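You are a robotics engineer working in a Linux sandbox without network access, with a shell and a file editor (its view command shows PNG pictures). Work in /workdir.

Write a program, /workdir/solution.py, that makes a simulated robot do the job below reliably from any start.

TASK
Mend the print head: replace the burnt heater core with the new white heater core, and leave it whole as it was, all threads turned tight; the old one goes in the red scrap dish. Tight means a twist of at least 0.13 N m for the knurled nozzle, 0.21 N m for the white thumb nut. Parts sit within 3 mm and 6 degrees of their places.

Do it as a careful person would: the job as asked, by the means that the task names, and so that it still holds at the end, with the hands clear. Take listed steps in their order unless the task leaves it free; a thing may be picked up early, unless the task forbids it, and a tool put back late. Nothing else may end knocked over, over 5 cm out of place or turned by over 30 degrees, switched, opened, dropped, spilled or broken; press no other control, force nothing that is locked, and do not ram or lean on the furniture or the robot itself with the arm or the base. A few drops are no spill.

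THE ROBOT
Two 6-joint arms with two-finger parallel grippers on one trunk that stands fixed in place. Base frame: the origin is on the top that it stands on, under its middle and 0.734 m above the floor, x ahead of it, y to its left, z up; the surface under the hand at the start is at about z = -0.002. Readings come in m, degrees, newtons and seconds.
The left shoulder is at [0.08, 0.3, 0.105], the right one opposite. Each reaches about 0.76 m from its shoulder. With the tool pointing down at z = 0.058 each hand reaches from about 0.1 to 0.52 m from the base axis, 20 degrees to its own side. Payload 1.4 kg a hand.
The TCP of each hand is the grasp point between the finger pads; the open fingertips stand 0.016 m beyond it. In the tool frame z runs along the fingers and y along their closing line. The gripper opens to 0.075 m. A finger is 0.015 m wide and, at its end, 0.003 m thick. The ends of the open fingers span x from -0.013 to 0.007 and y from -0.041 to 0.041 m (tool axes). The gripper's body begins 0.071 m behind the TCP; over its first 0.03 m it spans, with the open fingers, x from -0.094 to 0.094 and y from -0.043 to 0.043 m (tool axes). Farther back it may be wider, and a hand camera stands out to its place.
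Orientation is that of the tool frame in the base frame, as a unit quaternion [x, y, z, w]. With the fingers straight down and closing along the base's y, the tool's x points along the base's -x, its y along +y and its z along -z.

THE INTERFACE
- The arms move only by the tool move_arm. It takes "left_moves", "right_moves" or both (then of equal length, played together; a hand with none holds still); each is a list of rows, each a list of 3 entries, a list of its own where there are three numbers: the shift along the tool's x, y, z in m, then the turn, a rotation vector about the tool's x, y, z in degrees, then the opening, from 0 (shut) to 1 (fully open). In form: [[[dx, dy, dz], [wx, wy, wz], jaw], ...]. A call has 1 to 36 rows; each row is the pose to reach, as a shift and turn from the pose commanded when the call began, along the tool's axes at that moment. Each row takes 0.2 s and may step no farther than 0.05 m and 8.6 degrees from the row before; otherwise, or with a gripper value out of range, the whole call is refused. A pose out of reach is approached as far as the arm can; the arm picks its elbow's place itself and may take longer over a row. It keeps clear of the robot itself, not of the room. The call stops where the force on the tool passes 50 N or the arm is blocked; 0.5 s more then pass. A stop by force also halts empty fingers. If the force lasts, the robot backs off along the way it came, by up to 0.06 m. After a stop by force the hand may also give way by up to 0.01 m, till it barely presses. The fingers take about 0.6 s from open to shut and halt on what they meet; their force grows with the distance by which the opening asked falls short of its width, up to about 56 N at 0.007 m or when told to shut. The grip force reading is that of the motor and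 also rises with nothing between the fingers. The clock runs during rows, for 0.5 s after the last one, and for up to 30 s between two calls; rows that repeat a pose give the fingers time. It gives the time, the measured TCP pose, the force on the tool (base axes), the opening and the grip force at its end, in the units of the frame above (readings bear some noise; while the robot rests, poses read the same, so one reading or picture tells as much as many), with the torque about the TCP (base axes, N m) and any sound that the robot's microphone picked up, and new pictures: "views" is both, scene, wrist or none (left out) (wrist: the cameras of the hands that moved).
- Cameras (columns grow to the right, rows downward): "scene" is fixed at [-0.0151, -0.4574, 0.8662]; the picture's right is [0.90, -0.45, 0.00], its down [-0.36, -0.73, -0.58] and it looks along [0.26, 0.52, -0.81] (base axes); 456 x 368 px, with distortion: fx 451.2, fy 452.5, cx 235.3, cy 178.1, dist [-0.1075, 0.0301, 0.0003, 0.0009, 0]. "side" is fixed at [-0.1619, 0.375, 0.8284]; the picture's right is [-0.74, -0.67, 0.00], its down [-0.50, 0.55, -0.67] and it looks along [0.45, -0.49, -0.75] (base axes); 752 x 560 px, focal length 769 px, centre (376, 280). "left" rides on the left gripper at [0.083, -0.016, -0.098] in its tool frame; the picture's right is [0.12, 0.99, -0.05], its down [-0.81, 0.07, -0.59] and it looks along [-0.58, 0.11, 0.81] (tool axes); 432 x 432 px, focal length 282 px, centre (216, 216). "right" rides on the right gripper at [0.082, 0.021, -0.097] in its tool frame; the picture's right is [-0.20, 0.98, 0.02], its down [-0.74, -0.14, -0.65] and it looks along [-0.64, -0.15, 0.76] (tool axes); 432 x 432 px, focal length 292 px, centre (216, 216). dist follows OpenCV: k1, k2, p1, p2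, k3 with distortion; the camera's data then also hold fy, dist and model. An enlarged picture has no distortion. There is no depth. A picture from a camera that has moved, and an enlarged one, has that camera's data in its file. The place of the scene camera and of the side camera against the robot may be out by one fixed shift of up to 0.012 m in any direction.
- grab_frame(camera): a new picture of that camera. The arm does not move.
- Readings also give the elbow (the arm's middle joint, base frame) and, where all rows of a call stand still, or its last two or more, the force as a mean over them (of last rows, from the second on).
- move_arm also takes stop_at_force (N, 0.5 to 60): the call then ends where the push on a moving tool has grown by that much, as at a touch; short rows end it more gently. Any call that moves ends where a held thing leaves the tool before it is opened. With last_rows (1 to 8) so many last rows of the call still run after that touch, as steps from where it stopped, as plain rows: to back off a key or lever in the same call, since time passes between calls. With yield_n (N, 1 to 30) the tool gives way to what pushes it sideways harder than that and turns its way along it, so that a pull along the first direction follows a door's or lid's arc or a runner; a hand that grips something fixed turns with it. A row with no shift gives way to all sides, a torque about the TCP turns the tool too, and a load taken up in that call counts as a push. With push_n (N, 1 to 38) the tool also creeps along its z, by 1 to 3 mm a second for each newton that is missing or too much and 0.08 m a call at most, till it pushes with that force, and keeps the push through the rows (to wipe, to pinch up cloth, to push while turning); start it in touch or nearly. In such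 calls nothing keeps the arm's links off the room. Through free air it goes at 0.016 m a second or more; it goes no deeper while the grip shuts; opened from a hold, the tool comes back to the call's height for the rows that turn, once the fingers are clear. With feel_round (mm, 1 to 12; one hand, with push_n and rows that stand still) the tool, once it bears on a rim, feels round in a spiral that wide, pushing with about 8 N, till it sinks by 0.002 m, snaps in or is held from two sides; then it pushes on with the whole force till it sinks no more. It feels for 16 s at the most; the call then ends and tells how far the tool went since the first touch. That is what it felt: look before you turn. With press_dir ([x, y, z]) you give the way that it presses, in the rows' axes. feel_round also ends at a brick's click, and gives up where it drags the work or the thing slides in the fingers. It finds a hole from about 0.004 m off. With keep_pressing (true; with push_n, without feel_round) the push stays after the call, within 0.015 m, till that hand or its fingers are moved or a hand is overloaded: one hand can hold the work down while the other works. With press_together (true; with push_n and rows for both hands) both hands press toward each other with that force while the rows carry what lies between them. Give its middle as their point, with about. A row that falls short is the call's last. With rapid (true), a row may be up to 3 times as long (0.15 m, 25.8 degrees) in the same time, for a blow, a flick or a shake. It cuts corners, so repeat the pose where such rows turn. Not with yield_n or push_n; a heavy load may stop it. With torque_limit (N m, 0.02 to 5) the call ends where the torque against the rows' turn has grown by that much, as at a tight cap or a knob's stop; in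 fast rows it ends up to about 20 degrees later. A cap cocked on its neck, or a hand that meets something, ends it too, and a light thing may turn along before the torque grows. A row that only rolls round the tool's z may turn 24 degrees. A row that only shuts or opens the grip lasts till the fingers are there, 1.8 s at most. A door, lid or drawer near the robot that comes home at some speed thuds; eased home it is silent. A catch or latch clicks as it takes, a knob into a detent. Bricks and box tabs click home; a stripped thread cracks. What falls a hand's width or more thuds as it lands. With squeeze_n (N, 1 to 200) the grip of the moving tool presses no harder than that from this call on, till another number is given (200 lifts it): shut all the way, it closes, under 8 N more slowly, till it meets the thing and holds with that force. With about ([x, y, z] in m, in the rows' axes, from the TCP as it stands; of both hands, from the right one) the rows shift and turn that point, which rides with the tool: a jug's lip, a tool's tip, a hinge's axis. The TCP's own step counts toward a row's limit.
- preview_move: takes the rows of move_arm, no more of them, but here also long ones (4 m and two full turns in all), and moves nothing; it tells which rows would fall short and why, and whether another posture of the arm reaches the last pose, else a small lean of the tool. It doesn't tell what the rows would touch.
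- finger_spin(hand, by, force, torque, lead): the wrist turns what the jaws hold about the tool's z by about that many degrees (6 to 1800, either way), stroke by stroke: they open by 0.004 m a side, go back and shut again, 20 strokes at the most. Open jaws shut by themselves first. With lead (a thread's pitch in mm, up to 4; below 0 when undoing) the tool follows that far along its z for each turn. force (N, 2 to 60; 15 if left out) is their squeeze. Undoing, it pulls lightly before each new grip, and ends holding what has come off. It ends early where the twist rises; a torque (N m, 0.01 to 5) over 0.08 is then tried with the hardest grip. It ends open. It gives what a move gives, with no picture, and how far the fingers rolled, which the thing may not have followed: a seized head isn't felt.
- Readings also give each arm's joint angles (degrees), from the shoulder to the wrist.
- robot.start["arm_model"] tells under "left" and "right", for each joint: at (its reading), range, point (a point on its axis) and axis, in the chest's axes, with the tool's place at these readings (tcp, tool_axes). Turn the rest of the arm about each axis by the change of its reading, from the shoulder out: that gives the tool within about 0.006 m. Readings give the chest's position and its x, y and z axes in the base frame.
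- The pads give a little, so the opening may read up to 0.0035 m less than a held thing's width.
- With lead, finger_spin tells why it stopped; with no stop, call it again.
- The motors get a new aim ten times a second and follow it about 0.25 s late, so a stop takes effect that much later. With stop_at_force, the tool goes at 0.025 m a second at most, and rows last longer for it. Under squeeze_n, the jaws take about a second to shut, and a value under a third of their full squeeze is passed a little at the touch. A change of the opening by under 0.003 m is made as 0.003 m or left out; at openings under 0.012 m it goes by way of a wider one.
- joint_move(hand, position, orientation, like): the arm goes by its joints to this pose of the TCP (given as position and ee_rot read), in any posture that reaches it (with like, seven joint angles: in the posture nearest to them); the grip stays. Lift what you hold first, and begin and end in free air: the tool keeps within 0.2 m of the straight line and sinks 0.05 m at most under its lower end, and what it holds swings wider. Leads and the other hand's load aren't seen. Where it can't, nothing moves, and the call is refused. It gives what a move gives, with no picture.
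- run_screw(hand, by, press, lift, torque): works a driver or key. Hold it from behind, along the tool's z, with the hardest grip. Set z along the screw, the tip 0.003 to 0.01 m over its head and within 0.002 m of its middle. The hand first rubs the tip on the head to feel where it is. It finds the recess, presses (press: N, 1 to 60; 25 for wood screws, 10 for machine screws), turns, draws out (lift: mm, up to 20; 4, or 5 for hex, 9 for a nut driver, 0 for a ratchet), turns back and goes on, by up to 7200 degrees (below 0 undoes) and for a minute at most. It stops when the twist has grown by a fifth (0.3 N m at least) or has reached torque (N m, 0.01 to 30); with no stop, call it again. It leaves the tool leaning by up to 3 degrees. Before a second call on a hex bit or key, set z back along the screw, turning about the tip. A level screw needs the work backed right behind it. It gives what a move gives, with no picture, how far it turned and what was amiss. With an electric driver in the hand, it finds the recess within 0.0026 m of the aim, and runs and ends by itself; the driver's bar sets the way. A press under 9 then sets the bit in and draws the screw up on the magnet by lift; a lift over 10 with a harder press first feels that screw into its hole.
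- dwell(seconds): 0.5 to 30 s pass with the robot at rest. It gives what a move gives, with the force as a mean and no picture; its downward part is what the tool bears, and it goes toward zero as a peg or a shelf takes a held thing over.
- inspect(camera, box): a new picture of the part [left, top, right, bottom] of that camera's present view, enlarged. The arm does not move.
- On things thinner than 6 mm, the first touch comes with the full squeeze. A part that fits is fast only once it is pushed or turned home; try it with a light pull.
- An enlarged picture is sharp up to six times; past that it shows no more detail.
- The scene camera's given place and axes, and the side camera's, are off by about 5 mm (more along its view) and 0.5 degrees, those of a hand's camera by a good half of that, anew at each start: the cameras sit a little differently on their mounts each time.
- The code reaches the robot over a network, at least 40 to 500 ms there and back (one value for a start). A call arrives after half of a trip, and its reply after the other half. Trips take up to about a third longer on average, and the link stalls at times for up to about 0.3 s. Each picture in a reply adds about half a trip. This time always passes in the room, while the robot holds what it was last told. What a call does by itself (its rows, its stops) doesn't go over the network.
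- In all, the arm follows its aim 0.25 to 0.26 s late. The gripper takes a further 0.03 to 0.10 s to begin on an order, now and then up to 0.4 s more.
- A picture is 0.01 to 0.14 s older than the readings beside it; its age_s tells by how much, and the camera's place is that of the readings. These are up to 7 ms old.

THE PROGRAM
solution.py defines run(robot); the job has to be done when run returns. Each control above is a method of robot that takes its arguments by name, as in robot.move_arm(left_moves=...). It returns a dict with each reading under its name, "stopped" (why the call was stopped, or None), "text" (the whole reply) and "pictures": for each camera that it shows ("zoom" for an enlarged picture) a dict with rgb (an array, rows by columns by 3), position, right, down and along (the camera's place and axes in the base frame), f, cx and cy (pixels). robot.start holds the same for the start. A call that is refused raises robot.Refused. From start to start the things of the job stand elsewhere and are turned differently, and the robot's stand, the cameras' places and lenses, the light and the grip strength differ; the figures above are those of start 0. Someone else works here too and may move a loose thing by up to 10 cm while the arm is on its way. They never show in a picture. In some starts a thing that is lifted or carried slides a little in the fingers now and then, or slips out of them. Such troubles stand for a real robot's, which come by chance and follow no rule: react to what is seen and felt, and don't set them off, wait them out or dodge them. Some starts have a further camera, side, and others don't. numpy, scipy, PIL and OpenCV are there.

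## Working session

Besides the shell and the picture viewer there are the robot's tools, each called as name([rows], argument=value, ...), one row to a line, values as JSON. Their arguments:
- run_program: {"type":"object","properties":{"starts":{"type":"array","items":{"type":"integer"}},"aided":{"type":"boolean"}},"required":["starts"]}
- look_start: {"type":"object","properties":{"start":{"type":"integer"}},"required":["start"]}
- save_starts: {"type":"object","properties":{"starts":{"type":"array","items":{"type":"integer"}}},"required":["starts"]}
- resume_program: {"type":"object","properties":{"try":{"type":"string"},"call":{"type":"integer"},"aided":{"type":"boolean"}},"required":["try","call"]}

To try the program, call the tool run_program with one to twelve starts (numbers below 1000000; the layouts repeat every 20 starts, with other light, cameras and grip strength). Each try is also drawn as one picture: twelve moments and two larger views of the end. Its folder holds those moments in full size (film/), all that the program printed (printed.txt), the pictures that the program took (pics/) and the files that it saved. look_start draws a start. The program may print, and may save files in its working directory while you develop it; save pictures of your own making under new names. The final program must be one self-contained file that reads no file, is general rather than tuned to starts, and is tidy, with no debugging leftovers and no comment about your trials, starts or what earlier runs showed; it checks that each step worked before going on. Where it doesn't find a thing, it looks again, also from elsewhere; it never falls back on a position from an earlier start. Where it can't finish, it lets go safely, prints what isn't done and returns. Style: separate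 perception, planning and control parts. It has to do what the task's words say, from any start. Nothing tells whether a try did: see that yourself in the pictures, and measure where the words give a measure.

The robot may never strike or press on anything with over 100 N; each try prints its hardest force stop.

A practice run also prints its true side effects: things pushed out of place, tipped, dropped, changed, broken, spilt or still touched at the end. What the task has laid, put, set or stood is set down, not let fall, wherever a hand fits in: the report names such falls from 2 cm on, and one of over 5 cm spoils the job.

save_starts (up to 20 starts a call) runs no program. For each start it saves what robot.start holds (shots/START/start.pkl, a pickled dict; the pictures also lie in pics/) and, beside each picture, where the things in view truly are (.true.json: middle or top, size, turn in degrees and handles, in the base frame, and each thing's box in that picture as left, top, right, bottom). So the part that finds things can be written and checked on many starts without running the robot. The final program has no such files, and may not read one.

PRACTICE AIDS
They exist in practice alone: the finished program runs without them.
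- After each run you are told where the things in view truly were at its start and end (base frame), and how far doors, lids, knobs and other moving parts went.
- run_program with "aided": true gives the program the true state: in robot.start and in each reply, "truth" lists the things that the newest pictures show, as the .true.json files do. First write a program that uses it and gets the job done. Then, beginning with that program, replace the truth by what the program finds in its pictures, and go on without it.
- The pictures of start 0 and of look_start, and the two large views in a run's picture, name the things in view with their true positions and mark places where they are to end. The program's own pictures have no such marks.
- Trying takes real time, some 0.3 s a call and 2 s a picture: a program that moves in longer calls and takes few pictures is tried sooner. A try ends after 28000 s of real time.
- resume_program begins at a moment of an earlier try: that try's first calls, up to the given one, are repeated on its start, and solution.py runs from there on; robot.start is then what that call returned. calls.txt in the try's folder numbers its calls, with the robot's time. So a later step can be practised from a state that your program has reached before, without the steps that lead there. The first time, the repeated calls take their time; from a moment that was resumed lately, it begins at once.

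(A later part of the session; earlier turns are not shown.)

View /workdir/pics/scenes0.png

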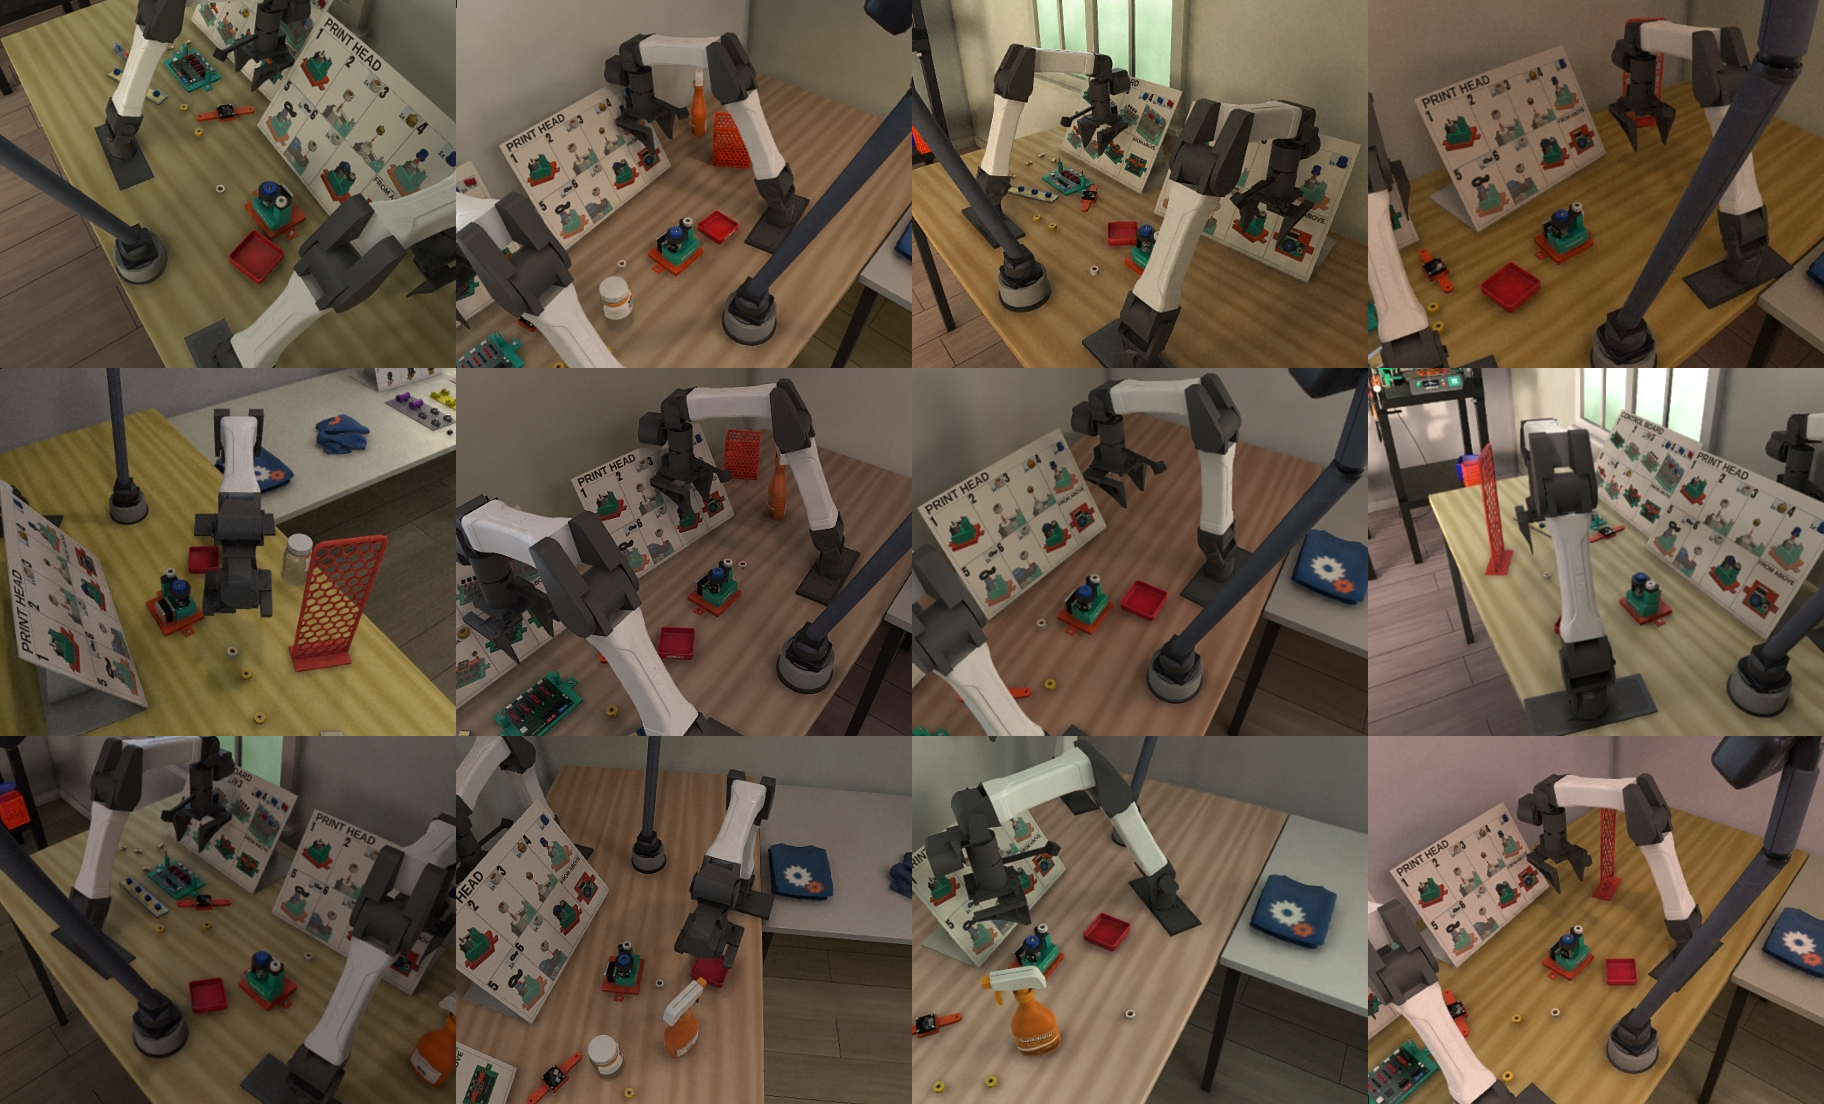

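View /workdir/pics/scenes1.png

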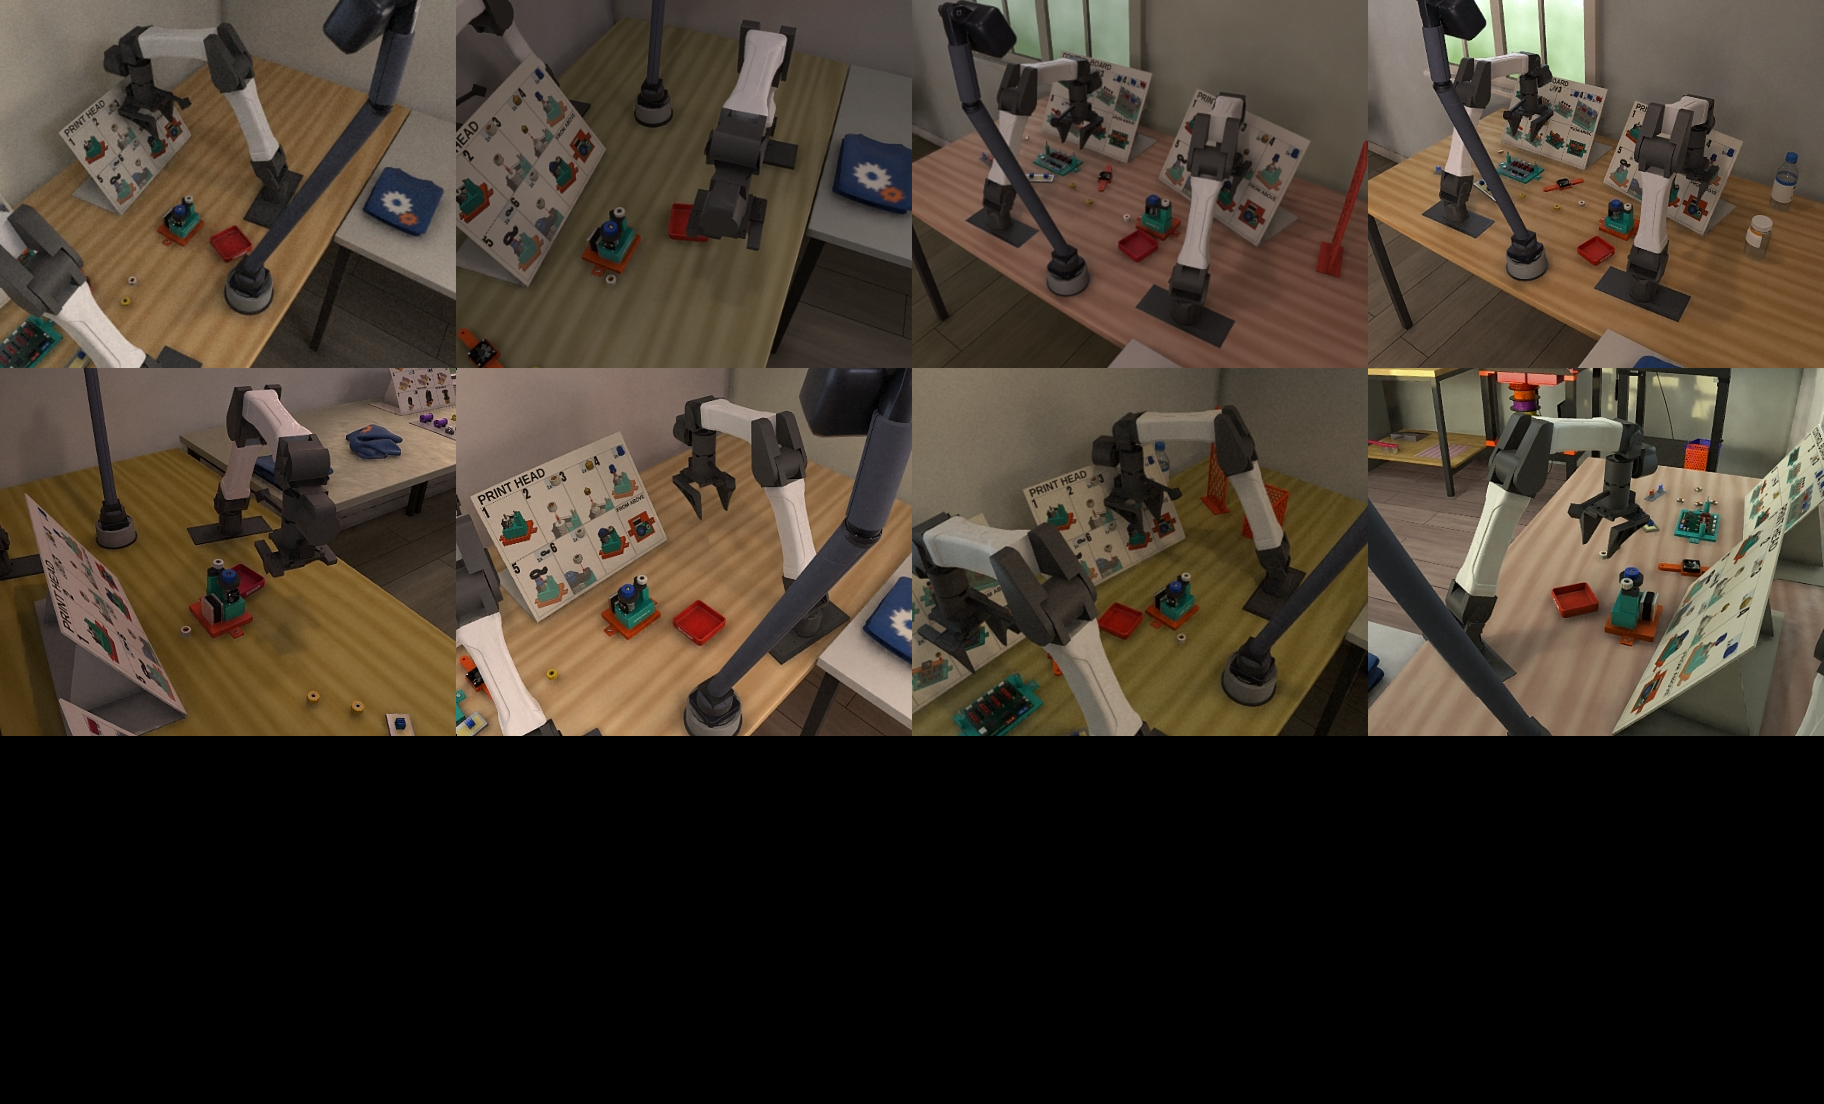

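```bash
cd /workdir; cat > solution.py <<'E'
import numpy as np, os
def run(robot):
    print(os.getcwd())
    for box in ([0,20,200,220],[150,20,370,240],[0,200,220,420],[150,150,370,370],[255,275,380,400],[270,410,330,470]):
        r=robot.inspect(camera='side',box=box)
        print(r['text']); print({k:(v if k!='rgb' else v.shape) for k,v in r['pictures']['zoom'].items()})
    for box in ([260,20,400,160],[260,80,380,200],[320,60,456,200],[240,170,310,240]):
        r=robot.inspect(camera='scene',box=box)
    r=robot.inspect(camera='left',box=[150,0,290,140])
    print(r['text']); print({k:(v if k!='rgb' else v.shape) for k,v in r['pictures']['zoom'].items()})
    r=robot.inspect(camera='left',box=[0,0,432,432])
    print(r['text']); print({k:(v if k!='rgb' else v.shape) for k,v in r['pictures']['zoom'].items()})
    r=robot.inspect(camera='scene',box=[0,0,456,368])
    print(r['text']); print({k:(v if k!='rgb' else v.shape) for k,v in r['pictures']['zoom'].items()})
    print(list(r.keys()))
E
```

```text
(no output)
```

run_program(starts=[0], aided=true)

```text
start 0: the program ran to its end; ended at 9 s after 13 calls; force stops 0; side effects: none; picture: runs/002_start0/film.png
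truly, at the start (base frame, m): white heater core middle [0.224, 0.083, 0.004], turned 162.0 degrees; black fan duct middle [0.293, -0.03, 0.085], turned -84.0 degrees; knurled nozzle middle [0.291, -0.017, 0.095], turned -168.0 degrees; silicone cover middle [0.291, -0.017, 0.088], turned -84.0 degrees; white thumb nut middle [0.295, -0.058, 0.097], turned 180.0 degrees; red scrap dish top [0.216, -0.106, 0.002], turned 23.0 degrees; fan bracket middle [0.341, 0.295, 0.007], turned -15.0 degrees; yellow thumb nut middle [0.251, 0.264, 0.004], turned -116.0 degrees; yellow thumb nut middle [0.25, 0.361, 0.004], turned -100.0 degrees; control board leaflet middle [0.554, 0.507, 0.141], turned -84.0 degrees; blue heat sink middle [0.203, 0.44, 0.011], turned -63.0 degrees; red scrap dish middle [0.216, -0.106, 0.01], turned 23.0 degrees; print head leaflet middle [0.513, 0.003, 0.141], turned -87.0 degrees; heat sink strip middle [0.166, 0.507, 0.001], turned -63.0 degrees; stepper driver middle [0.365, 0.614, 0.003], turned -84.0 degrees; stepper driver middle [0.311, 0.616, 0.003], turned -119.0 degrees
truly, at the end (base frame, m): white heater core middle [0.224, 0.083, 0.004], turned 162.0 degrees; black fan duct middle [0.293, -0.03, 0.085], turned -84.0 degrees; knurled nozzle middle [0.291, -0.017, 0.095], turned -168.0 degrees; silicone cover middle [0.291, -0.017, 0.088], turned -84.0 degrees; white thumb nut middle [0.295, -0.058, 0.097], turned 180.0 degrees; red scrap dish top [0.216, -0.106, 0.002], turned 23.0 degrees; fan bracket middle [0.341, 0.295, 0.007], turned -15.0 degrees; yellow thumb nut middle [0.251, 0.264, 0.004], turned -116.0 degrees; yellow thumb nut middle [0.25, 0.361, 0.004], turned -100.0 degrees; control board leaflet middle [0.554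, 0.507, 0.141], turned -84.0 degrees; blue heat sink middle [0.203, 0.44, 0.011], turned -63.0 degrees; red scrap dish middle [0.216, -0.106, 0.01], turned 23.0 degrees; print head leaflet middle [0.513, 0.003, 0.141], turned -87.0 degrees; heat sink strip middle [0.166, 0.507, 0.001], turned -63.0 degrees; stepper driver middle [0.365, 0.614, 0.003], turned -84.0 degrees; stepper driver middle [0.311, 0.616, 0.003], turned -119.0 degrees
 cx and cy of its own
{'position': array([-0.1619,  0.375 ,  0.8284]), 'right': array([-0.74  , -0.6726,  0.    ]), 'down': array([-0.5019,  0.5523, -0.6656]), 'along': array([ 0.4477, -0.4926, -0.7463]), 'f': 1958.2, 'cx': 671.3, 'cy': 661.8, 'age_s': 0.122, 'rgb': (560, 752, 3)}
2.55 times; it has an f, cx and cy of its own
{'position': array([-0.1619,  0.375 ,  0.8284]), 'right': array([-0.74  , -0.6726,  0.    ]), 'down': array([-0.5019,  0.5523, -0.6656]), 'along': array([ 0.4477, -0.4926, -0.7463]), 'f': 1958.2, 'cx': 957.1, 'cy': 203.6, 'age_s': 0.104, 'rgb': (560, 752, 3)}
2.55 times; it has an f, cx and cy of its own
{'position': array([-0.1619,  0.375 ,  0.8284]), 'right': array([-0.74  , -0.6726,  0.    ]), 'down': array([-0.5019,  0.5523, -0.6656]), 'along': array([ 0.4477, -0.4926, -0.7463]), 'f': 1958.2, 'cx': 671.3, 'cy': 330.9, 'age_s': 0.076, 'rgb': (560, 752, 3)}
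4.48 times; it has an f, cx and cy of its own
{'position': array([-0.1619,  0.375 ,  0.8284]), 'right': array([-0.74  , -0.6726,  0.    ]), 'down': array([-0.5019,  0.5523, -0.6656]), 'along': array([ 0.4477, -0.4926, -0.7463]), 'f': 3446.4, 'cx': 638.1, 'cy': 22.4, 'age_s': 0.108, 'rgb': (560, 752, 3)}
9.33 times; it has an f, cx and cy of its own
{'position': array([-0.1619,  0.375 ,  0.8284]), 'right': array([-0.74  , -0.6726,  0.    ]), 'down': array([-0.5019,  0.5523, -0.6656]), 'along': array([ 0.4477, -0.4926, -0.7463]), 'f': 7180.1, 'cx': 1085.3, 'cy': -1213.3, 'age_s': 0.12, 'rgb': (560, 752, 3)}
3.09 times; it has an f, cx and cy of its own
{'position': array([0.3169, 0.2804, 0.2047]), 'right': array([-0.1161,  0.9922,  0.045 ]), 'down': array([0.8173, 0.0697, 0.572 ]), 'along': array([ 0.5644,  0.1032, -0.819 ]), 'f': 868.6, 'cx': 203.7, 'cy': 666.5, 'age_s': 0.046, 'rgb': (432, 432, 3)}
1.00 times; it has an f, cx and cy of its own
{'position': array([0.3169, 0.2804, 0.2047]), 'right': array([-0.1161,  0.9922,  0.045 ]), 'down': array([0.8173, 0.0697, 0.572 ]), 'along': array([ 0.5644,  0.1032, -0.819 ]), 'f': 281.5, 'cx': 216.0, 'cy': 216.0, 'age_s': 0.028, 'rgb': (432, 432, 3)}
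0.96 times; it has an f, cx and cy of its own
{'position': array([-0.0151, -0.4574,  0.8662]), 'right': array([ 0.8952, -0.4457,  0.    ]), 'down': array([-0.3621, -0.7272, -0.5831]), 'along': array([ 0.2599,  0.522 , -0.8124]), 'f': 431.4, 'cx': 236.0, 'cy': 180.1, 'age_s': 0.101, 'rgb': (373, 456, 3)}
['stopped', 'text', '0.96 times; it has an f, cx and cy of its own', 'truth', 'pictures']
```

```bash
cd /workdir; ls -R runs | head -50; cat runs/002_start0/calls.txt; python3 -c "
from PIL import Image
import glob
fs=sorted(glob.glob('runs/002_start0/pics/*zoom*.png'))
print(fs)
W=Image.new('RGB',(752*2,560*3))
for i,f in enumerate(fs[:6]): W.paste(Image.open(f),((i%2)*752,(i//2)*560))
W.save('pics/a.png')
"
```

```text
runs:
002_start0

runs/002_start0:
calls.txt
film
film.png
pics
printed.txt
solution.py

runs/002_start0/film:
00_0s.png
01_0s.png
02_0s.png
03_6s.png
04_6s.png
05_6s.png
06_6s.png
07_6s.png
08_6s.png
09_9s.png
10_9s.png
11_9s.png

runs/002_start0/pics:
000_left.json
000_left.png
000_right.json
000_right.png
000_scene.json
000_scene.png
000_side.json
000_side.png
001_zoom.json
001_zoom.png
002_zoom.json
002_zoom.png
003_zoom.json
003_zoom.png
004_zoom.json
004_zoom.png
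005_zoom.json
005_zoom.png
006_zoom.json
006_zoom.png
007_zoom.json
007_zoom.png
008_zoom.json
008_zoom.png
1 0.3 s inspect
2 0.9 s inspect
3 1.6 s inspect
4 2.2 s inspect
5 2.9 s inspect
6 3.6 s inspect
7 4.3 s inspect
8 4.9 s inspect
9 5.5 s inspect
10 6.2 s inspect
11 6.8 s inspect
12 7.5 s inspect
13 8.1 s inspect
['runs/002_start0/pics/001_zoom.png', 'runs/002_start0/pics/002_zoom.png', 'runs/002_start0/pics/003_zoom.png', 'runs/002_start0/pics/004_zoom.png', 'runs/002_start0/pics/005_zoom.png', 'runs/002_start0/pics/006_zoom.png', 'runs/002_start0/pics/007_zoom.png', 'runs/002_start0/pics/008_zoom.png', 'runs/002_start0/pics/009_zoom.png', 'runs/002_start0/pics/011_zoom.png', 'runs/002_start0/pics/012_zoom.png', 'runs/002_start0/pics/013_zoom.png', 'runs/002_start0/pics/014_zoom.png']
```

View /workdir/pics/a.png

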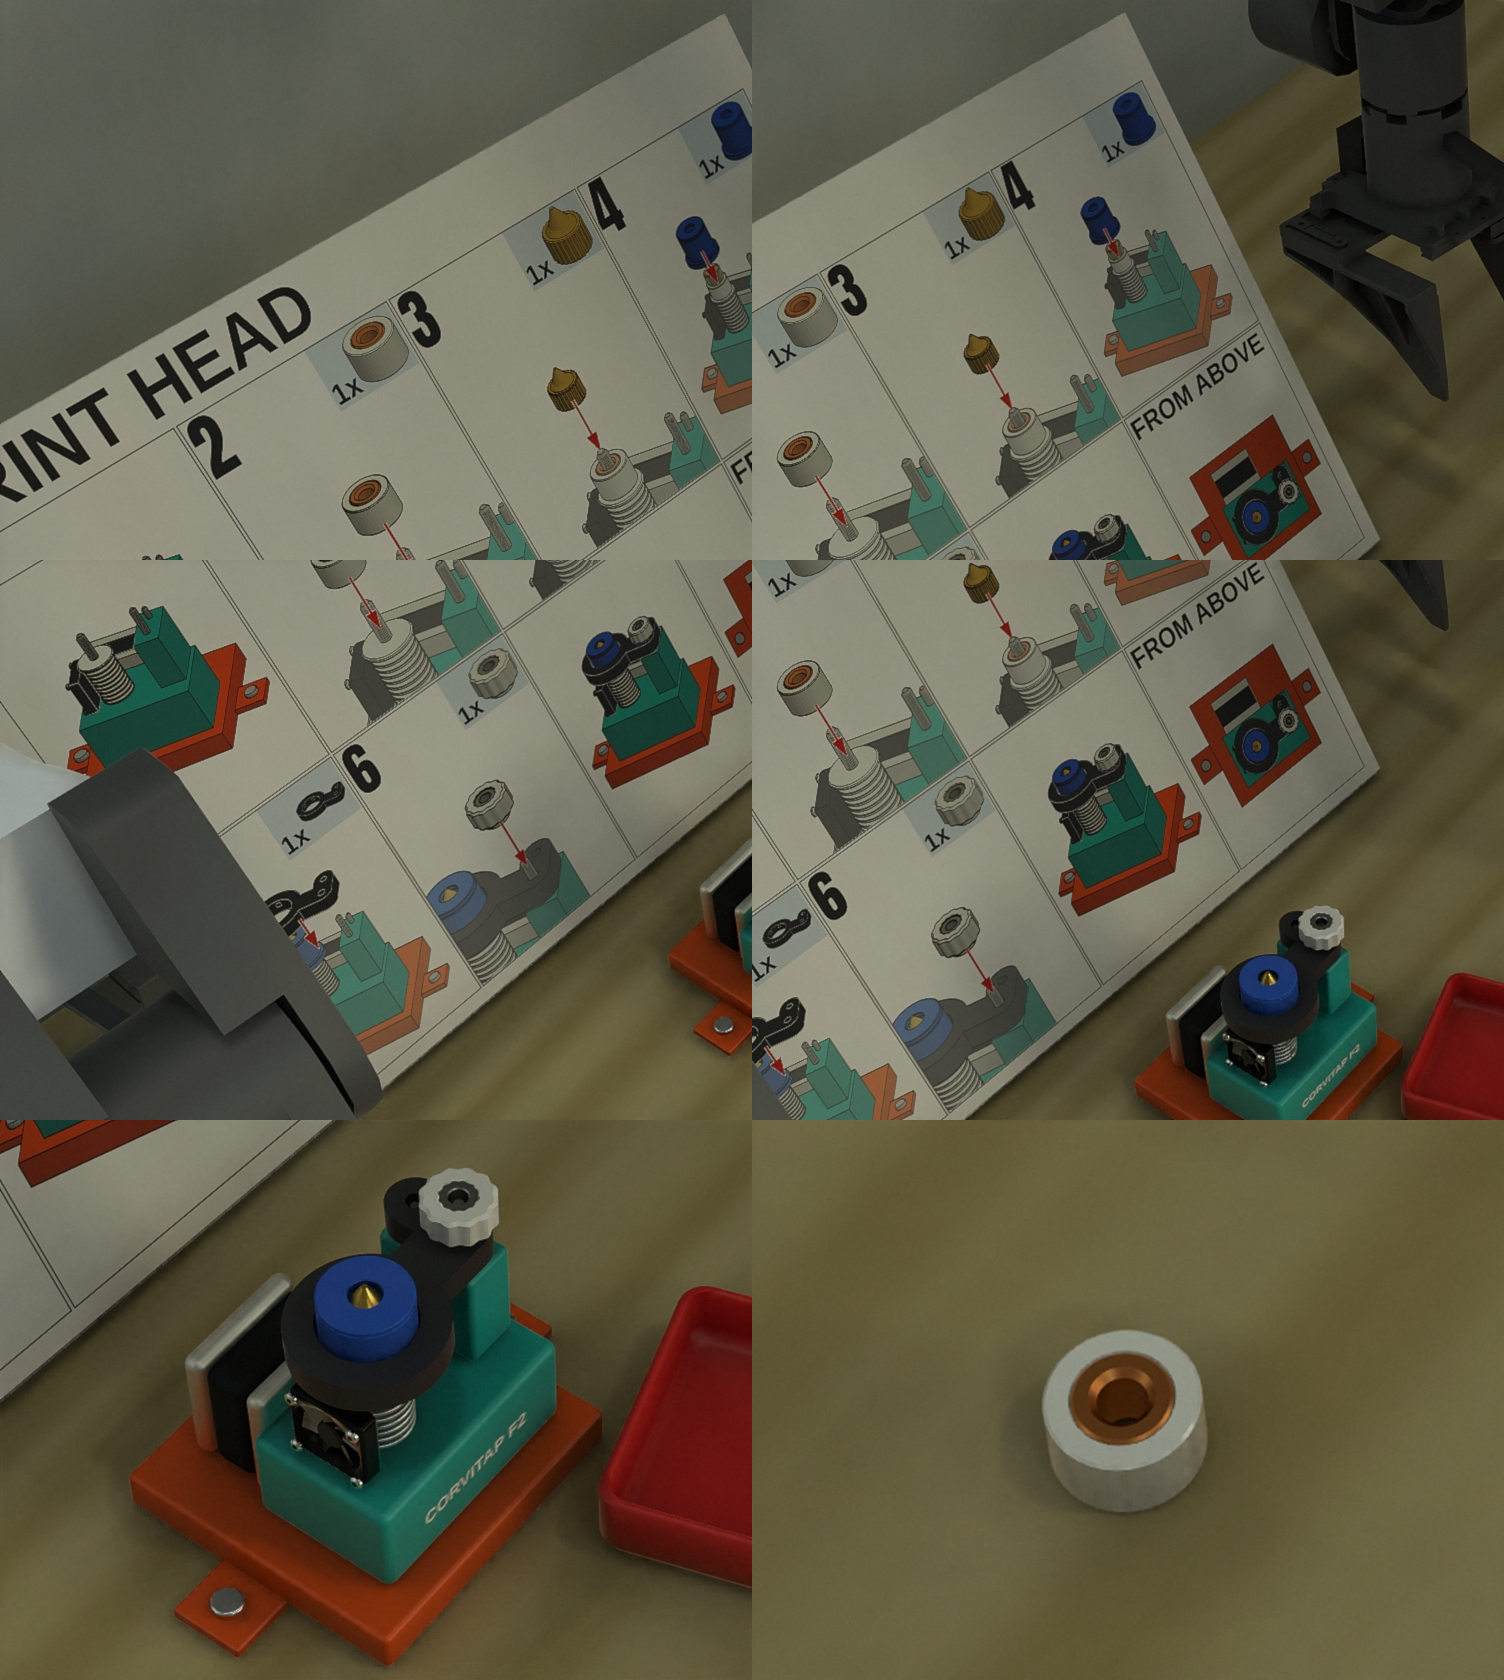

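```bash
cd /workdir; head -3 runs/002_start0/printed.txt | cut -c1-200; mkdir -p dev; cat > dev/lib0.py <<'E'
import numpy as np, pickle, cv2
from scipy.spatial.transform import Rotation as Rot
np.set_printoptions(precision=4,suppress=True,linewidth=160)
DOWN=np.array([[-1.,0,0],[0,1,0],[0,0,-1]])
def Rz(d): return Rot.from_euler('z',d,degrees=True).as_matrix()
LOG=[]
class Arm:
    def __init__(s,robot,side):
        s.r=robot; s.side=side; s.take(robot.start); s.cp=s.p.copy(); s.cR=s.R.copy(); s.jaw=min(1,s.open/0.075)
    def take(s,d):
        k=s.side+'_'
        s.last=d; s.p=np.array(d[k+'position']); s.R=Rot.from_quat(d[k+'ee_rot']).as_matrix(); s.q=np.array(d[k+'joint angles'])
        s.F=np.array(d[k+'wrist_force']); s.T=np.array(d[k+'torque']); s.open=d[k+'opening']; s.gf=d[k+'gripper_force']; s.t=d['time']
    def rows(s,poses,**kw):
        rows=[[list(map(float,s.cR.T@(p-s.cp))),list(map(float,Rot.from_matrix(s.cR.T@R).as_rotvec(degrees=True))),float(j)] for p,R,j in poses]
        d=s.r.move_arm(**{s.side+'_moves':rows},**kw); s.take(d)
        s.cp,s.cR,s.jaw=np.array(poses[-1][0]),poses[-1][1],poses[-1][2]
        LOG.append(dict(kind='move',cp=s.cp,cR=s.cR,p=s.p,R=s.R,q=s.q,F=s.F,T=s.T,open=s.open,t=s.t))
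        if d['stopped']: print('STOP',d['stopped'])
        return d
    def go(s,p=None,R=None,jaw=None,step=0.03,hold=0,**kw):
        p=s.cp if p is None else np.array(p,float); R=s.cR if R is None else R; jaw=s.jaw if jaw is None else jaw
        w=Rot.from_matrix(s.cR.T@R).as_rotvec()
        n=int(max(1,np.ceil(np.linalg.norm(p-s.cp)/step),np.ceil(np.degrees(np.linalg.norm(w))/8)))
        P=[(s.cp+(p-s.cp)*i/n,s.cR@Rot.from_rotvec(w*i/n).as_matrix(),jaw) for i in range(1,n+1)]+[(p,R,jaw)]*hold
        for i in range(0,len(P),20): d=s.rows(P[i:i+20],**kw)
        return d
    def show(s,tag=''):
        print(tag,'t%.1f'%s.t,'err mm',np.round((s.p-s.cp)*1e3,1),'deg',np.round(Rot.from_matrix(s.R@s.cR.T).as_rotvec(degrees=True),1),'q',s.q,'F',s.F,'T',s.T,'o',s.open,s.gf)
    def pic(s,name,cam=None,box=None):
        cam=cam or s.side
        d=s.r.grab_frame(camera=cam) if box is None else s.r.inspect(camera=cam,box=[int(b) for b in box])
        P=dict(d['pictures'][cam if box is None else 'zoom'])
        P.update(kind='pic',name=name,cam=cam,p=s.p,R=s.R,q=s.q,open=s.open,truth=d.get('truth'),box=box)
        LOG.append(P); return P
def save(): pickle.dump(LOG,open('log.pkl','wb'))
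E
cat dev/lib0.py > solution.py; cat >> solution.py <<'E'
def run(robot):
    print([t for t in robot.start['truth']][:3])
    a=Arm(robot,'right')
    print(robot.preview_move(right_moves=[[[0,0,0],[0,0,0],1]]))
    print(robot.preview_move(right_moves=[[[-0.5,0,0],[0,0,0],1]]))
    d=a.go(hold=2); a.show('hold'); print(d['text'])
    a.go([0.33,-0.28,0.17],DOWN); a.show('up')
    for j in (1,0.6,0.3,0.0):
        a.go(jaw=j,hold=2); a.show('jaw'); a.pic('jaw%.1f'%j)
    a.pic('jawz',box=[144,108,288,252])
    a.go([0.291,-0.03,0.16],Rz(45)@DOWN,jaw=1); a.show('over')
    a.go(hold=3); a.show('hold')
    for y in (45,90,135,0,-45):
        a.go(R=Rz(y)@DOWN); a.show('yaw%d'%y); a.pic('y%d'%y); a.pic('y%dz'%y,box=[130,0,330,200])
    a.go(R=Rz(45)@DOWN); a.show('yaw')
    for ax in range(3):
        for sg,n in ((1,8),(-1,12)):
            for i in range(n):
                p=a.cp.copy(); p[ax]+=0.002*sg; a.go(p); a.show('ax%d %d'%(ax,sg))
    save()
E
```

```text
/workdir/runs/002_start0
2.80 times; it has an f, cx and cy of its own
{'position': array([-0.1619,  0.375 ,  0.8284]), 'right': array([-0.74  , -0.6726,  0.    ]), 'down': array([-0.5019,  0.5523, -0.6656]), 'along': array([ 0.4477, -0.4926, -0.7463]), 'f': 2154.0, 'cx'
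```

run_program(starts=[0], aided=true)

```text
start 0: the program ran to its end; ended at 110 s after 91 calls; force stops 0; side effects: none; picture: runs/003_start0/film.png
truly, at the start (base frame, m): white heater core middle [0.224, 0.083, 0.004], turned 162.0 degrees; black fan duct middle [0.293, -0.03, 0.085], turned -84.0 degrees; knurled nozzle middle [0.291, -0.017, 0.095], turned -168.0 degrees; silicone cover middle [0.291, -0.017, 0.088], turned -84.0 degrees; white thumb nut middle [0.295, -0.058, 0.097], turned 180.0 degrees; red scrap dish top [0.216, -0.106, 0.002], turned 23.0 degrees; fan bracket middle [0.341, 0.295, 0.007], turned -15.0 degrees; yellow thumb nut middle [0.251, 0.264, 0.004], turned -116.0 degrees; silica bead jar middle [0.55, -0.385, 0.059], turned -154.0 degrees; yellow thumb nut middle [0.25, 0.361, 0.004], turned -100.0 degrees; control board leaflet middle [0.554, 0.507, 0.141], turned -84.0 degrees; blue heat sink middle [0.203, 0.44, 0.011], turned -63.0 degrees; red scrap dish middle [0.216, -0.106, 0.01], turned 23.0 degrees; print head leaflet middle [0.513, 0.003, 0.141], turned -87.0 degrees; red honeycomb divider middle [0.714, -0.354, 0.17], turned 58.0 degrees; heat sink strip middle [0.166, 0.507, 0.001], turned -63.0 degrees
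truly, at the end (base frame, m): white heater core middle [0.224, 0.083, 0.004], turned 162.0 degrees; black fan duct middle [0.293, -0.03, 0.085], turned -84.0 degrees; knurled nozzle middle [0.291, -0.017, 0.095], turned -168.0 degrees; silicone cover middle [0.291, -0.017, 0.088], turned -84.0 degrees; white thumb nut middle [0.295, -0.058, 0.097], turned 180.0 degrees; red scrap dish top [0.216, -0.106, 0.002], turned 23.0 degrees; fan bracket middle [0.341, 0.295, 0.007], turned -15.0 degrees; red scrap dish middle [0.216, -0.106, 0.01], turned 23.0 degrees; yellow thumb nut middle [0.251, 0.264, 0.004], turned -116.0 degrees; yellow thumb nut middle [0.25, 0.361, 0.004], turned -100.0 degrees; print head leaflet middle [0.513, 0.003, 0.141], turned -87.0 degrees; control board leaflet middle [0.554, 0.507, 0.141], turned -84.0 degrees; blue heat sink middle [0.203, 0.44, 0.011], turned -63.0 degrees; heat sink strip middle [0.166, 0.507, 0.001], turned -63.0 degrees; stepper driver middle [0.365, 0.614, 0.003], turned -84.0 degrees; stepper driver middle [0.311, 0.616, 0.003], turned -119.0 degrees
 F [-0.8 -1.  -1.7] T [ 0.1  -0.13 -0.04] o 0.0751 0.0
ax2 1 t92.4 err mm [  7.7 -40.6  -4.6] deg [ 1.7 -1.5 -8.4] q [42.9 19.3  0.  72.3 86.1 90.   6.3] F [-1.  -0.9 -0.9] T [ 0.07 -0.09 -0.01] o 0.0751 0.0
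ax2 1 t93.5 err mm [  7.7 -40.6  -6.5] deg [ 1.7 -1.5 -8.4] q [42.9 19.3  0.  72.3 86.1 90.   6.4] F [ 0.2 -0.2  0.4] T [ 0.1  -0.08  0.01] o 0.0751 0.2
ax2 1 t94.6 err mm [  7.7 -40.6  -8.5] deg [ 1.7 -1.5 -8.4] q [42.9 19.3  0.  72.3 86.1 90.   6.4] F [-0.3  0.3 -0.1] T [ 0.11 -0.12  0.  ] o 0.0751 0.1
ax2 1 t95.8 err mm [  7.8 -40.5 -10.2] deg [ 1.7 -1.5 -8.4] q [42.9 19.3  0.  72.2 86.1 90.   6.4] F [-0.1 -0.9 -1.2] T [ 0.14 -0.12 -0.02] o 0.0751 0.1
ax2 -1 t96.9 err mm [  7.9 -40.5  -8.3] deg [ 1.7 -1.5 -8.4] q [42.9 19.3  0.  72.3 86.1 90.   6.4] F [ 0.2  1.3 -1.1] T [ 0.11 -0.09  0.  ] o 0.0751 0.1
ax2 -1 t98.1 err mm [  7.1 -41.2  -7.6] deg [ 1.6 -1.3 -8.4] q [42.9 19.3  0.  72.6 86.1 90.   6.4] F [0.  0.3 1. ] T [ 0.07 -0.07  0.01] o 0.0751 0.1
ax2 -1 t99.3 err mm [  6.2 -42.5  -7.5] deg [ 1.2 -1.  -8.5] q [42.8 19.3  0.  73.1 86.  90.   6.3] F [1.4 1.3 1.6] T [ 0.04 -0.02  0.01] o 0.0751 0.1
ax2 -1 t100.4 err mm [  5.  -43.9  -7.4] deg [ 0.9 -0.6 -8.5] q [42.8 19.2  0.  73.7 86.  90.   6.3] F [ 0.7  1.6 -0.6] T [ 0.05 -0.03 -0.02] o 0.0751 0.0
ax2 -1 t101.5 err mm [  3.9 -45.3  -7.6] deg [ 0.5 -0.4 -8.5] q [42.8 19.2  0.  74.3 85.9 90.   6.3] F [1.7 2.3 1.2] T [ 0.02  0.01 -0.04] o 0.0751 0.1
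ax2 -1 t102.7 err mm [  2.4 -46.3  -7.4] deg [ 0.3 -0.2 -8.5] q [42.9 18.9  0.  75.2 85.5 90.   6.3] F [ 0.4  2.3 -0.4] T [ 0.    0.01 -0.02] o 0.0751 0.1
ax2 -1 t103.8 err mm [  2.8 -46.   -6.1] deg [ 0.4 -0.3 -8.5] q [42.8 18.9  0.  75.3 85.3 90.   6.3] F [0.9 1.3 1.2] T [-0.01  0.05  0.02] o 0.0751 0.1
ax2 -1 t105.0 err mm [  3.  -45.9  -7. ] deg [ 0.3 -0.2 -8.5] q [42.8 18.8  0.  76.1 84.7 90.   6.3] F [0.4 0.5 0.4] T [0.02 0.02 0.  ] o 0.0751 0.0
ax2 -1 t106.2 err mm [  3.3 -45.6  -6.8] deg [ 0.4 -0.3 -8.5] q [42.8 18.8  0.  76.5 84.2 90.   6.3] F [1.2 1.5 0.6] T [ 0.01 -0.03 -0.02] o 0.0751 0.1
ax2 -1 t107.4 err mm [  2.9 -46.2  -6.7] deg [ 0.3 -0.2 -8.5] q [42.8 18.7  0.  77.1 83.8 90.   6.3] F [-0.1  0.8  0. ] T [-0.02  0.03  0.02] o 0.0751 0.2
ax2 -1 t108.5 err mm [  2.6 -46.2  -7.1] deg [ 0.3 -0.2 -8.5] q [42.8 18.6  0.  77.8 83.2 90.   6.3] F [ 1.6  1.2 -0.2] T [-0.04  0.    0.  ] o 0.0751 0.0
ax2 -1 t109.7 err mm [  2.6 -46.1  -6.8] deg [ 0.3 -0.2 -8.5] q [42.9 18.5  0.  78.3 82.8 90.   6.3] F [0.8 1.5 0.6] T [-0.01  0.01 -0.04] o 0.0751 0.0
```

```bash
cd /workdir; cut -c1-900 runs/003_start0/printed.txt | head -62 | cut -c1-700 | sed 's/ o 0.0751.*//'
```

```text
[{'name': 'white heater core', 'centre': [0.224, 0.083, 0.004], 'size': [0.02, 0.02, 0.012], 'yaw': 162.0, 'tilt': 0, 'foot_top_z': [-0.002, 0.01]}, {'name': 'black fan duct', 'centre': [0.293, -0.03, 0.085], 'size': [0.073, 0.048, 0.01], 'yaw': -84.0, 'tilt': 1, 'foot_top_z': [0.079, 0.09]}, {'name': 'knurled nozzle', 'centre': [0.291, -0.017, 0.095], 'size': [0.016, 0.016, 0.016], 'yaw': -168.0, 'tilt': 0, 'foot_top_z': [0.088, 0.103]}]
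{'stopped': None, 'text': 'every row is in reach', 'every row is in reach': '', 'truth': [{'name': 'white heater core', 'centre': [0.224, 0.083, 0.004], 'size': [0.02, 0.02, 0.012], 'yaw': 162.0, 'tilt': 0, 'foot_top_z': [-0.002, 0.01]}, {'name': 'black fan duct', 'centre': [0.293, -0.03, 0.085], 'size': [0.073, 0.048, 0.01], 'yaw': -84.0, 'tilt': 1, 'foot_top_z': [0.079, 0.09]}, {'name': 'knurled nozzle', 'centre': [0.291, -0.017, 0.095], 'size': [0.016, 0.016, 0.016], 'yaw': -168.0, 'tilt': 0, 'foot_top_z': [0.088, 0.103]}, {'name': 'silicone cover', 'centre': [0.291, -0.017, 0.088], 'size': [0.033, 0.033, 0.025], 'yaw': -84.0, 'tilt': 0, 'foot_top_z': [0.075, 0.1]}, {'name': 'white thumb 
{'stopped': None, 'text': 'right hand would fall short: row 1 (row 1: joint 4 at its end (1 is at the shoulder); short by 0.456 m and 0.0 degrees; no clear posture reaches the last pose from here)', 'right hand would fall short': 'row 1 (row 1: joint 4 at its end (1 is at the shoulder); short by 0.456 m and 0.0 degrees; no clear posture reaches the last pose from here)', 'truth': [{'name': 'white heater core', 'centre': [0.224, 0.083, 0.004], 'size': [0.02, 0.02, 0.012], 'yaw': 162.0, 'tilt': 0, 'foot_top_z': [-0.002, 0.01]}, {'name': 'black fan duct', 'centre': [0.293, -0.03, 0.085], 'size': [0.073, 0.048, 0.01], 'yaw': -84.0, 'tilt': 1, 'foot_top_z': [0.079, 0.09]}, {'name': 'knurled nozzl
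hold t2.2 err mm [0. 0. 0.] deg [0. 0. 0.] q [ 0.4 26.4  0.  73.8 81.6 89.6  0.2] F [-0.1  0.9  0.5] T [-0.02 -0.02 -0.03]
time: 2.2
left_position: [0.3983, 0.2968, 0.1055]
left_ee_rot: [0.0, 1.0, -0.002, -0.01]
left_wrist_force: [-0.8, 0.4, -0.6]
left_mean force: [-0.1, -0.18, -0.05]
left_torque: [0.02, 0.05, 0.01]
left_opening: 0.0751
left_gripper_force: 0.0
left_joint angles: [0.4, 25.7, 0.0, 77.6, 77.7, 89.8, 0.3]
left_elbow: [0.195, 0.2989, 0.343]
right_position: [0.3976, -0.296, 0.1183]
right_ee_rot: [-0.002, 1.0, 0.004, -0.016]
right_wrist_force: [-0.1, 0.9, 0.5]
right_mean force: [0.03, -0.06, 0.19]
right_torque: [-0.02, -0.02, -0.03]
right_opening: 0.0751
right_gripper_force: 0.0
right_joint angles: [0.4, 26.4, 0.0, 73.8, 81.6, 89.6, 0.2]
right_elbow: [0.197, -0.2991, 0.3409]
right joints allow a turn about the tool's z of: [120.0, -120.0]
chest position: [0.0, 0.0002, 0.1051]
chest axes: [[1.0, 0.0, 0.0], [0.0, 1.0, 0.0], [0.0, 0.0, 1.0]]
up t3.8 err mm [ 3.3  0.6 -1.2] deg [ 0.  -0.5 -0.1] q [ 3.7 10.5  0.  83.1 86.  90.   3.8] F [3.3 0.4 1. ] T [ 0.07  0.   -0.04]
jaw t5.4 err mm [ 3.2  0.6 -1.2] deg [ 0.  -0.5 -0.1] q [ 3.7 10.5  0.  83.1 86.1 90.   3.8] F [0.8 0.5 0.2] T [ 0.05 -0.03  0.  ]
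jaw t7.7 err mm [ 3.1  0.5 -1.4] deg [ 0.  -0.3 -0.1] q [ 3.7 10.5  0.  83.1 86.1 90.   3.8] F [ 0.6 -0.1 -0.2] T [ 0.03 -0.05 -0.01] o 0.0451 0.0
jaw t10.1 err mm [ 3.1  0.4 -1.4] deg [ 0.  -0.3 -0.2] q [ 3.6 10.5  0.  83.1 86.1 90.   3.8] F [-0.1 -0.4 -0.9] T [ 0.02 -0.04 -0.04] o 0.0229 0.0
jaw t12.5 err mm [ 3.1  0.4 -1.4] deg [ 0.  -0.3 -0.2] q [ 3.6 10.5  0.  83.1 86.1 90.   3.8] F [-0.2 -0.3 -1.2] T [ 0.02 -0.04  0.03] o 0.0 43.2
over t16.3 err mm [ 10.8 -42.   -2.1] deg [ 1.5 -1.2 -8.5] q [42.5 22.5  0.  69.7 85.9 89.9  6. ] F [-3.3 -4.1 -3.6] T [ 0.1  -0.08  0.06]
hold t18.1 err mm [ 11.1 -42.4  -2.1] deg [ 1.5 -1.2 -8.5] q [42.4 22.4  0.  69.7 85.9 89.9  5.9] F [-1.5 -0.3 -1.8] T [ 0.1  -0.13 -0.03]
yaw45 t19.2 err mm [ 11.1 -42.4  -2.1] deg [ 1.5 -1.2 -8.5] q [42.4 22.4  0.  69.7 85.9 89.9  5.9] F [-1.  -1.5 -1.8] T [ 0.09 -0.1   0.04]
yaw90 t22.8 err mm [  9.7 -44.8  -2. ] deg [ 0.8 -0.6 -8.8] q [ 47.4  20.7   0.   72.3  86.   90.  -33.8] F [4.3 3.5 1.6] T [ 0.07  0.03 -0.05]
yaw135 t26.2 err mm [  7.9 -47.9  -0.7] deg [ 0.1 -0.  -8.9] q [ 50.5  14.2   0.   80.8  85.   90.1 -75.7] F [2.2 1.7 2.2] T [ 0.04 -0.02 -0.02]
yaw0 t31.9 err mm [  8.6 -45.6  -1.8] deg [ 0.3 -0.5 -7.9] q [37.6 19.3  0.  74.3 85.9 90.  45.5] F [0.8 1.1 1. ] T [ 0.   -0.1   0.09]
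yaw-45 t35.4 err mm [  7.2 -46.4  -1.3] deg [ 0.1 -0.1 -8.1] q [35.5 11.9  0.  83.8 84.1 90.  88.6] F [1.5 1.8 1.6] T [-0.02  0.    0.04]
yaw t40.1 err mm [ 13.1 -42.3  -1.2] deg [ 1.7 -1.4 -8.5] q [42.2 22.5  0.  69.3 85.9 89.9  5.7] F [2.8 2.5 1.3] T [ 0.01 -0.07 -0.04]
ax0 1 t41.3 err mm [ 11.6 -43.1  -1.6] deg [ 1.6 -1.4 -8.5] q [42.1 22.6  0.  69.4 85.9 89.9  5.6] F [ 0.3  0.2 -1.3] T [ 0.1  -0.07 -0.03]
ax0 1 t42.4 err mm [ 11.1 -43.8  -1.8] deg [ 1.7 -1.4 -8.4] q [41.9 22.8  0.  69.2 85.9 89.9  5.3] F [-5.2 -4.5 -4.1] T [ 0.1  -0.12 -0.05]
ax0 1 t43.6 err mm [ 11.2 -43.7  -2.4] deg [ 1.7 -1.4 -8.4] q [41.7 23.1  0.  68.9 85.8 89.9  5.1] F [-1.8 -0.7 -1.7] T [ 0.08 -0.11 -0.01]
ax0 1 t44.7 err mm [ 11.8 -43.4  -2.1] deg [ 1.8 -1.6 -8.4] q [41.4 23.4  0.  68.4 85.8 89.9  4.8] F [-0.6 -1.2 -1. ] T [ 0.1  -0.14  0.01]
ax0 1 t45.9 err mm [ 10.8 -44.1  -2.7] deg [ 1.7 -1.5 -8.4] q [41.3 23.6  0.  68.3 85.8 89.9  4.7] F [-1.1 -1.3 -1.7] T [ 0.12 -0.13 -0.01]
ax0 1 t47.0 err mm [ 11.1 -44.1  -3.2] deg [ 1.8 -1.7 -8.5] q [41.1 23.9  0.  67.9 85.8 89.9  4.5] F [-0.8 -1.7 -1.5] T [ 0.11 -0.12 -0.01]
ax0 1 t48.2 err mm [ 11.9 -44.2  -2.7] deg [ 2.  -1.9 -8.5] q [40.7 24.2  0.  67.3 85.8 89.9  4.2] F [-2.1 -0.7 -1.9] T [ 0.12 -0.13  0.  ]
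ax0 1 t49.3 err mm [ 10.  -44.   -3.5] deg [ 2.  -1.8 -8.5] q [40.8 24.3  0.  67.3 85.7 89.9  4.2] F [-1.  -0.4 -0.7] T [ 0.09 -0.12 -0.05]
ax0 -1 t50.5 err mm [ 11.2 -43.7  -3.7] deg [ 1.8 -1.6 -8.4] q [40.9 24.3  0.  67.5 85.8 89.9  4.3] F [0.  0.5 0.1] T [ 0.08 -0.13 -0.02]
ax0 -1 t51.6 err mm [ 10.5 -44.4  -5.1] deg [ 1.3 -1.4 -8.3] q [41.1 24.1  0.  68.1 85.8 90.   4.4] F [5.3 3.6 2. ] T [ 0.08 -0.04  0.01]
ax0 -1 t52.8 err mm [  9.6 -44.3  -5.2] deg [ 1.4 -1.2 -8.3] q [41.4 23.7  0.  68.7 85.8 90.   4.7] F [2.2 1.5 1.8] T [ 0.06 -0.07  0.03]
ax0 -1 t53.9 err mm [  8.8 -45.2  -5.1] deg [ 1.2 -1.1 -8.3] q [41.6 23.3  0.  69.3 85.8 90.   4.8] F [2.5 2.2 1.8] T [ 0.07 -0.05  0.02]
ax0 -1 t55.1 err mm [  8.2 -45.2  -5. ] deg [ 1.1 -0.9 -8.2] q [41.8 22.9  0.  69.8 85.9 90.   5.1] F [ 1.6  2.6 -0.1] T [ 0.09 -0.05  0.03]
ax0 -1 t56.2 err mm [  8.6 -44.9  -5. ] deg [ 1.  -0.8 -8.2] q [42.  22.8  0.  70.  85.9 90.   5.2] F [1.5 1.6 0.2] T [ 0.06 -0.07 -0.01]
ax0 -1 t57.4 err mm [  7.7 -45.1  -4.8] deg [ 0.9 -0.7 -8.2] q [42.3 22.4  0.  70.5 85.9 90.   5.5] F [4.2 3.5 2.3] T [ 0.01 -0.04 -0.01]
ax0 -1 t58.5 err mm [  7.5 -45.   -4.7] deg [ 0.8 -0.8 -8.2] q [42.6 22.1  0.  70.9 85.9 90.   5.8] F [-1.1 -1.7 -1.4] T [ 0.07 -0.09  0.07]
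ax0 -1 t59.6 err mm [  7.8 -44.7  -3.9] deg [ 0.9 -0.7 -8.2] q [42.8 21.8  0.  71.2 85.9 90.   6. ] F [4.  3.1 2.5] T [ 0.03 -0.03  0.04]
ax0 -1 t60.8 err mm [  7.3 -44.5  -3.7] deg [ 0.9 -0.6 -8.2] q [43.  21.5  0.  71.6 85.9 90.   6.3] F [1.6 1.1 0.9] T [ 0.03 -0.02  0.02]
ax0 -1 t62.0 err mm [  7.4 -45.5  -4.1] deg [ 0.5 -0.4 -8.3] q [43.1 21.2  0.  72.1 85.9 90.   6.4] F [1.  0.9 0.7] T [ 0.   -0.02  0.  ]
ax0 -1 t63.2 err mm [  7.1 -45.1  -3.4] deg [ 0.5 -0.4 -8.3] q [43.4 20.9  0.  72.4 85.9 90.   6.7] F [0.7 0.6 0.6] T [ 0.03 -0.05  0.  ]
ax1 1 t64.3 err mm [  6.4 -45.7  -3.1] deg [ 0.7 -0.5 -8.2] q [43.6 20.9  0.  72.3 85.9 89.9  6.9] F [-0.9 -0.9 -1. ] T [-0.03  0.    0.  ]
ax1 1 t65.5 err mm [  6.8 -44.7  -2. ] deg [ 0.9 -0.7 -8.2] q [43.9 21.2  0.  71.7 86.  89.9  7.1] F [-1.2 -1.7 -1.3] T [ 0.07 -0.04  0.01]
ax1 1 t66.7 err mm [  7.8 -45.5  -2.2] deg [ 1.  -0.8 -8.2] q [44.  21.5  0.  71.2 85.9 89.9  7.1] F [-2.1 -2.1 -1.3] T [ 0.03 -0.02  0.03]
```

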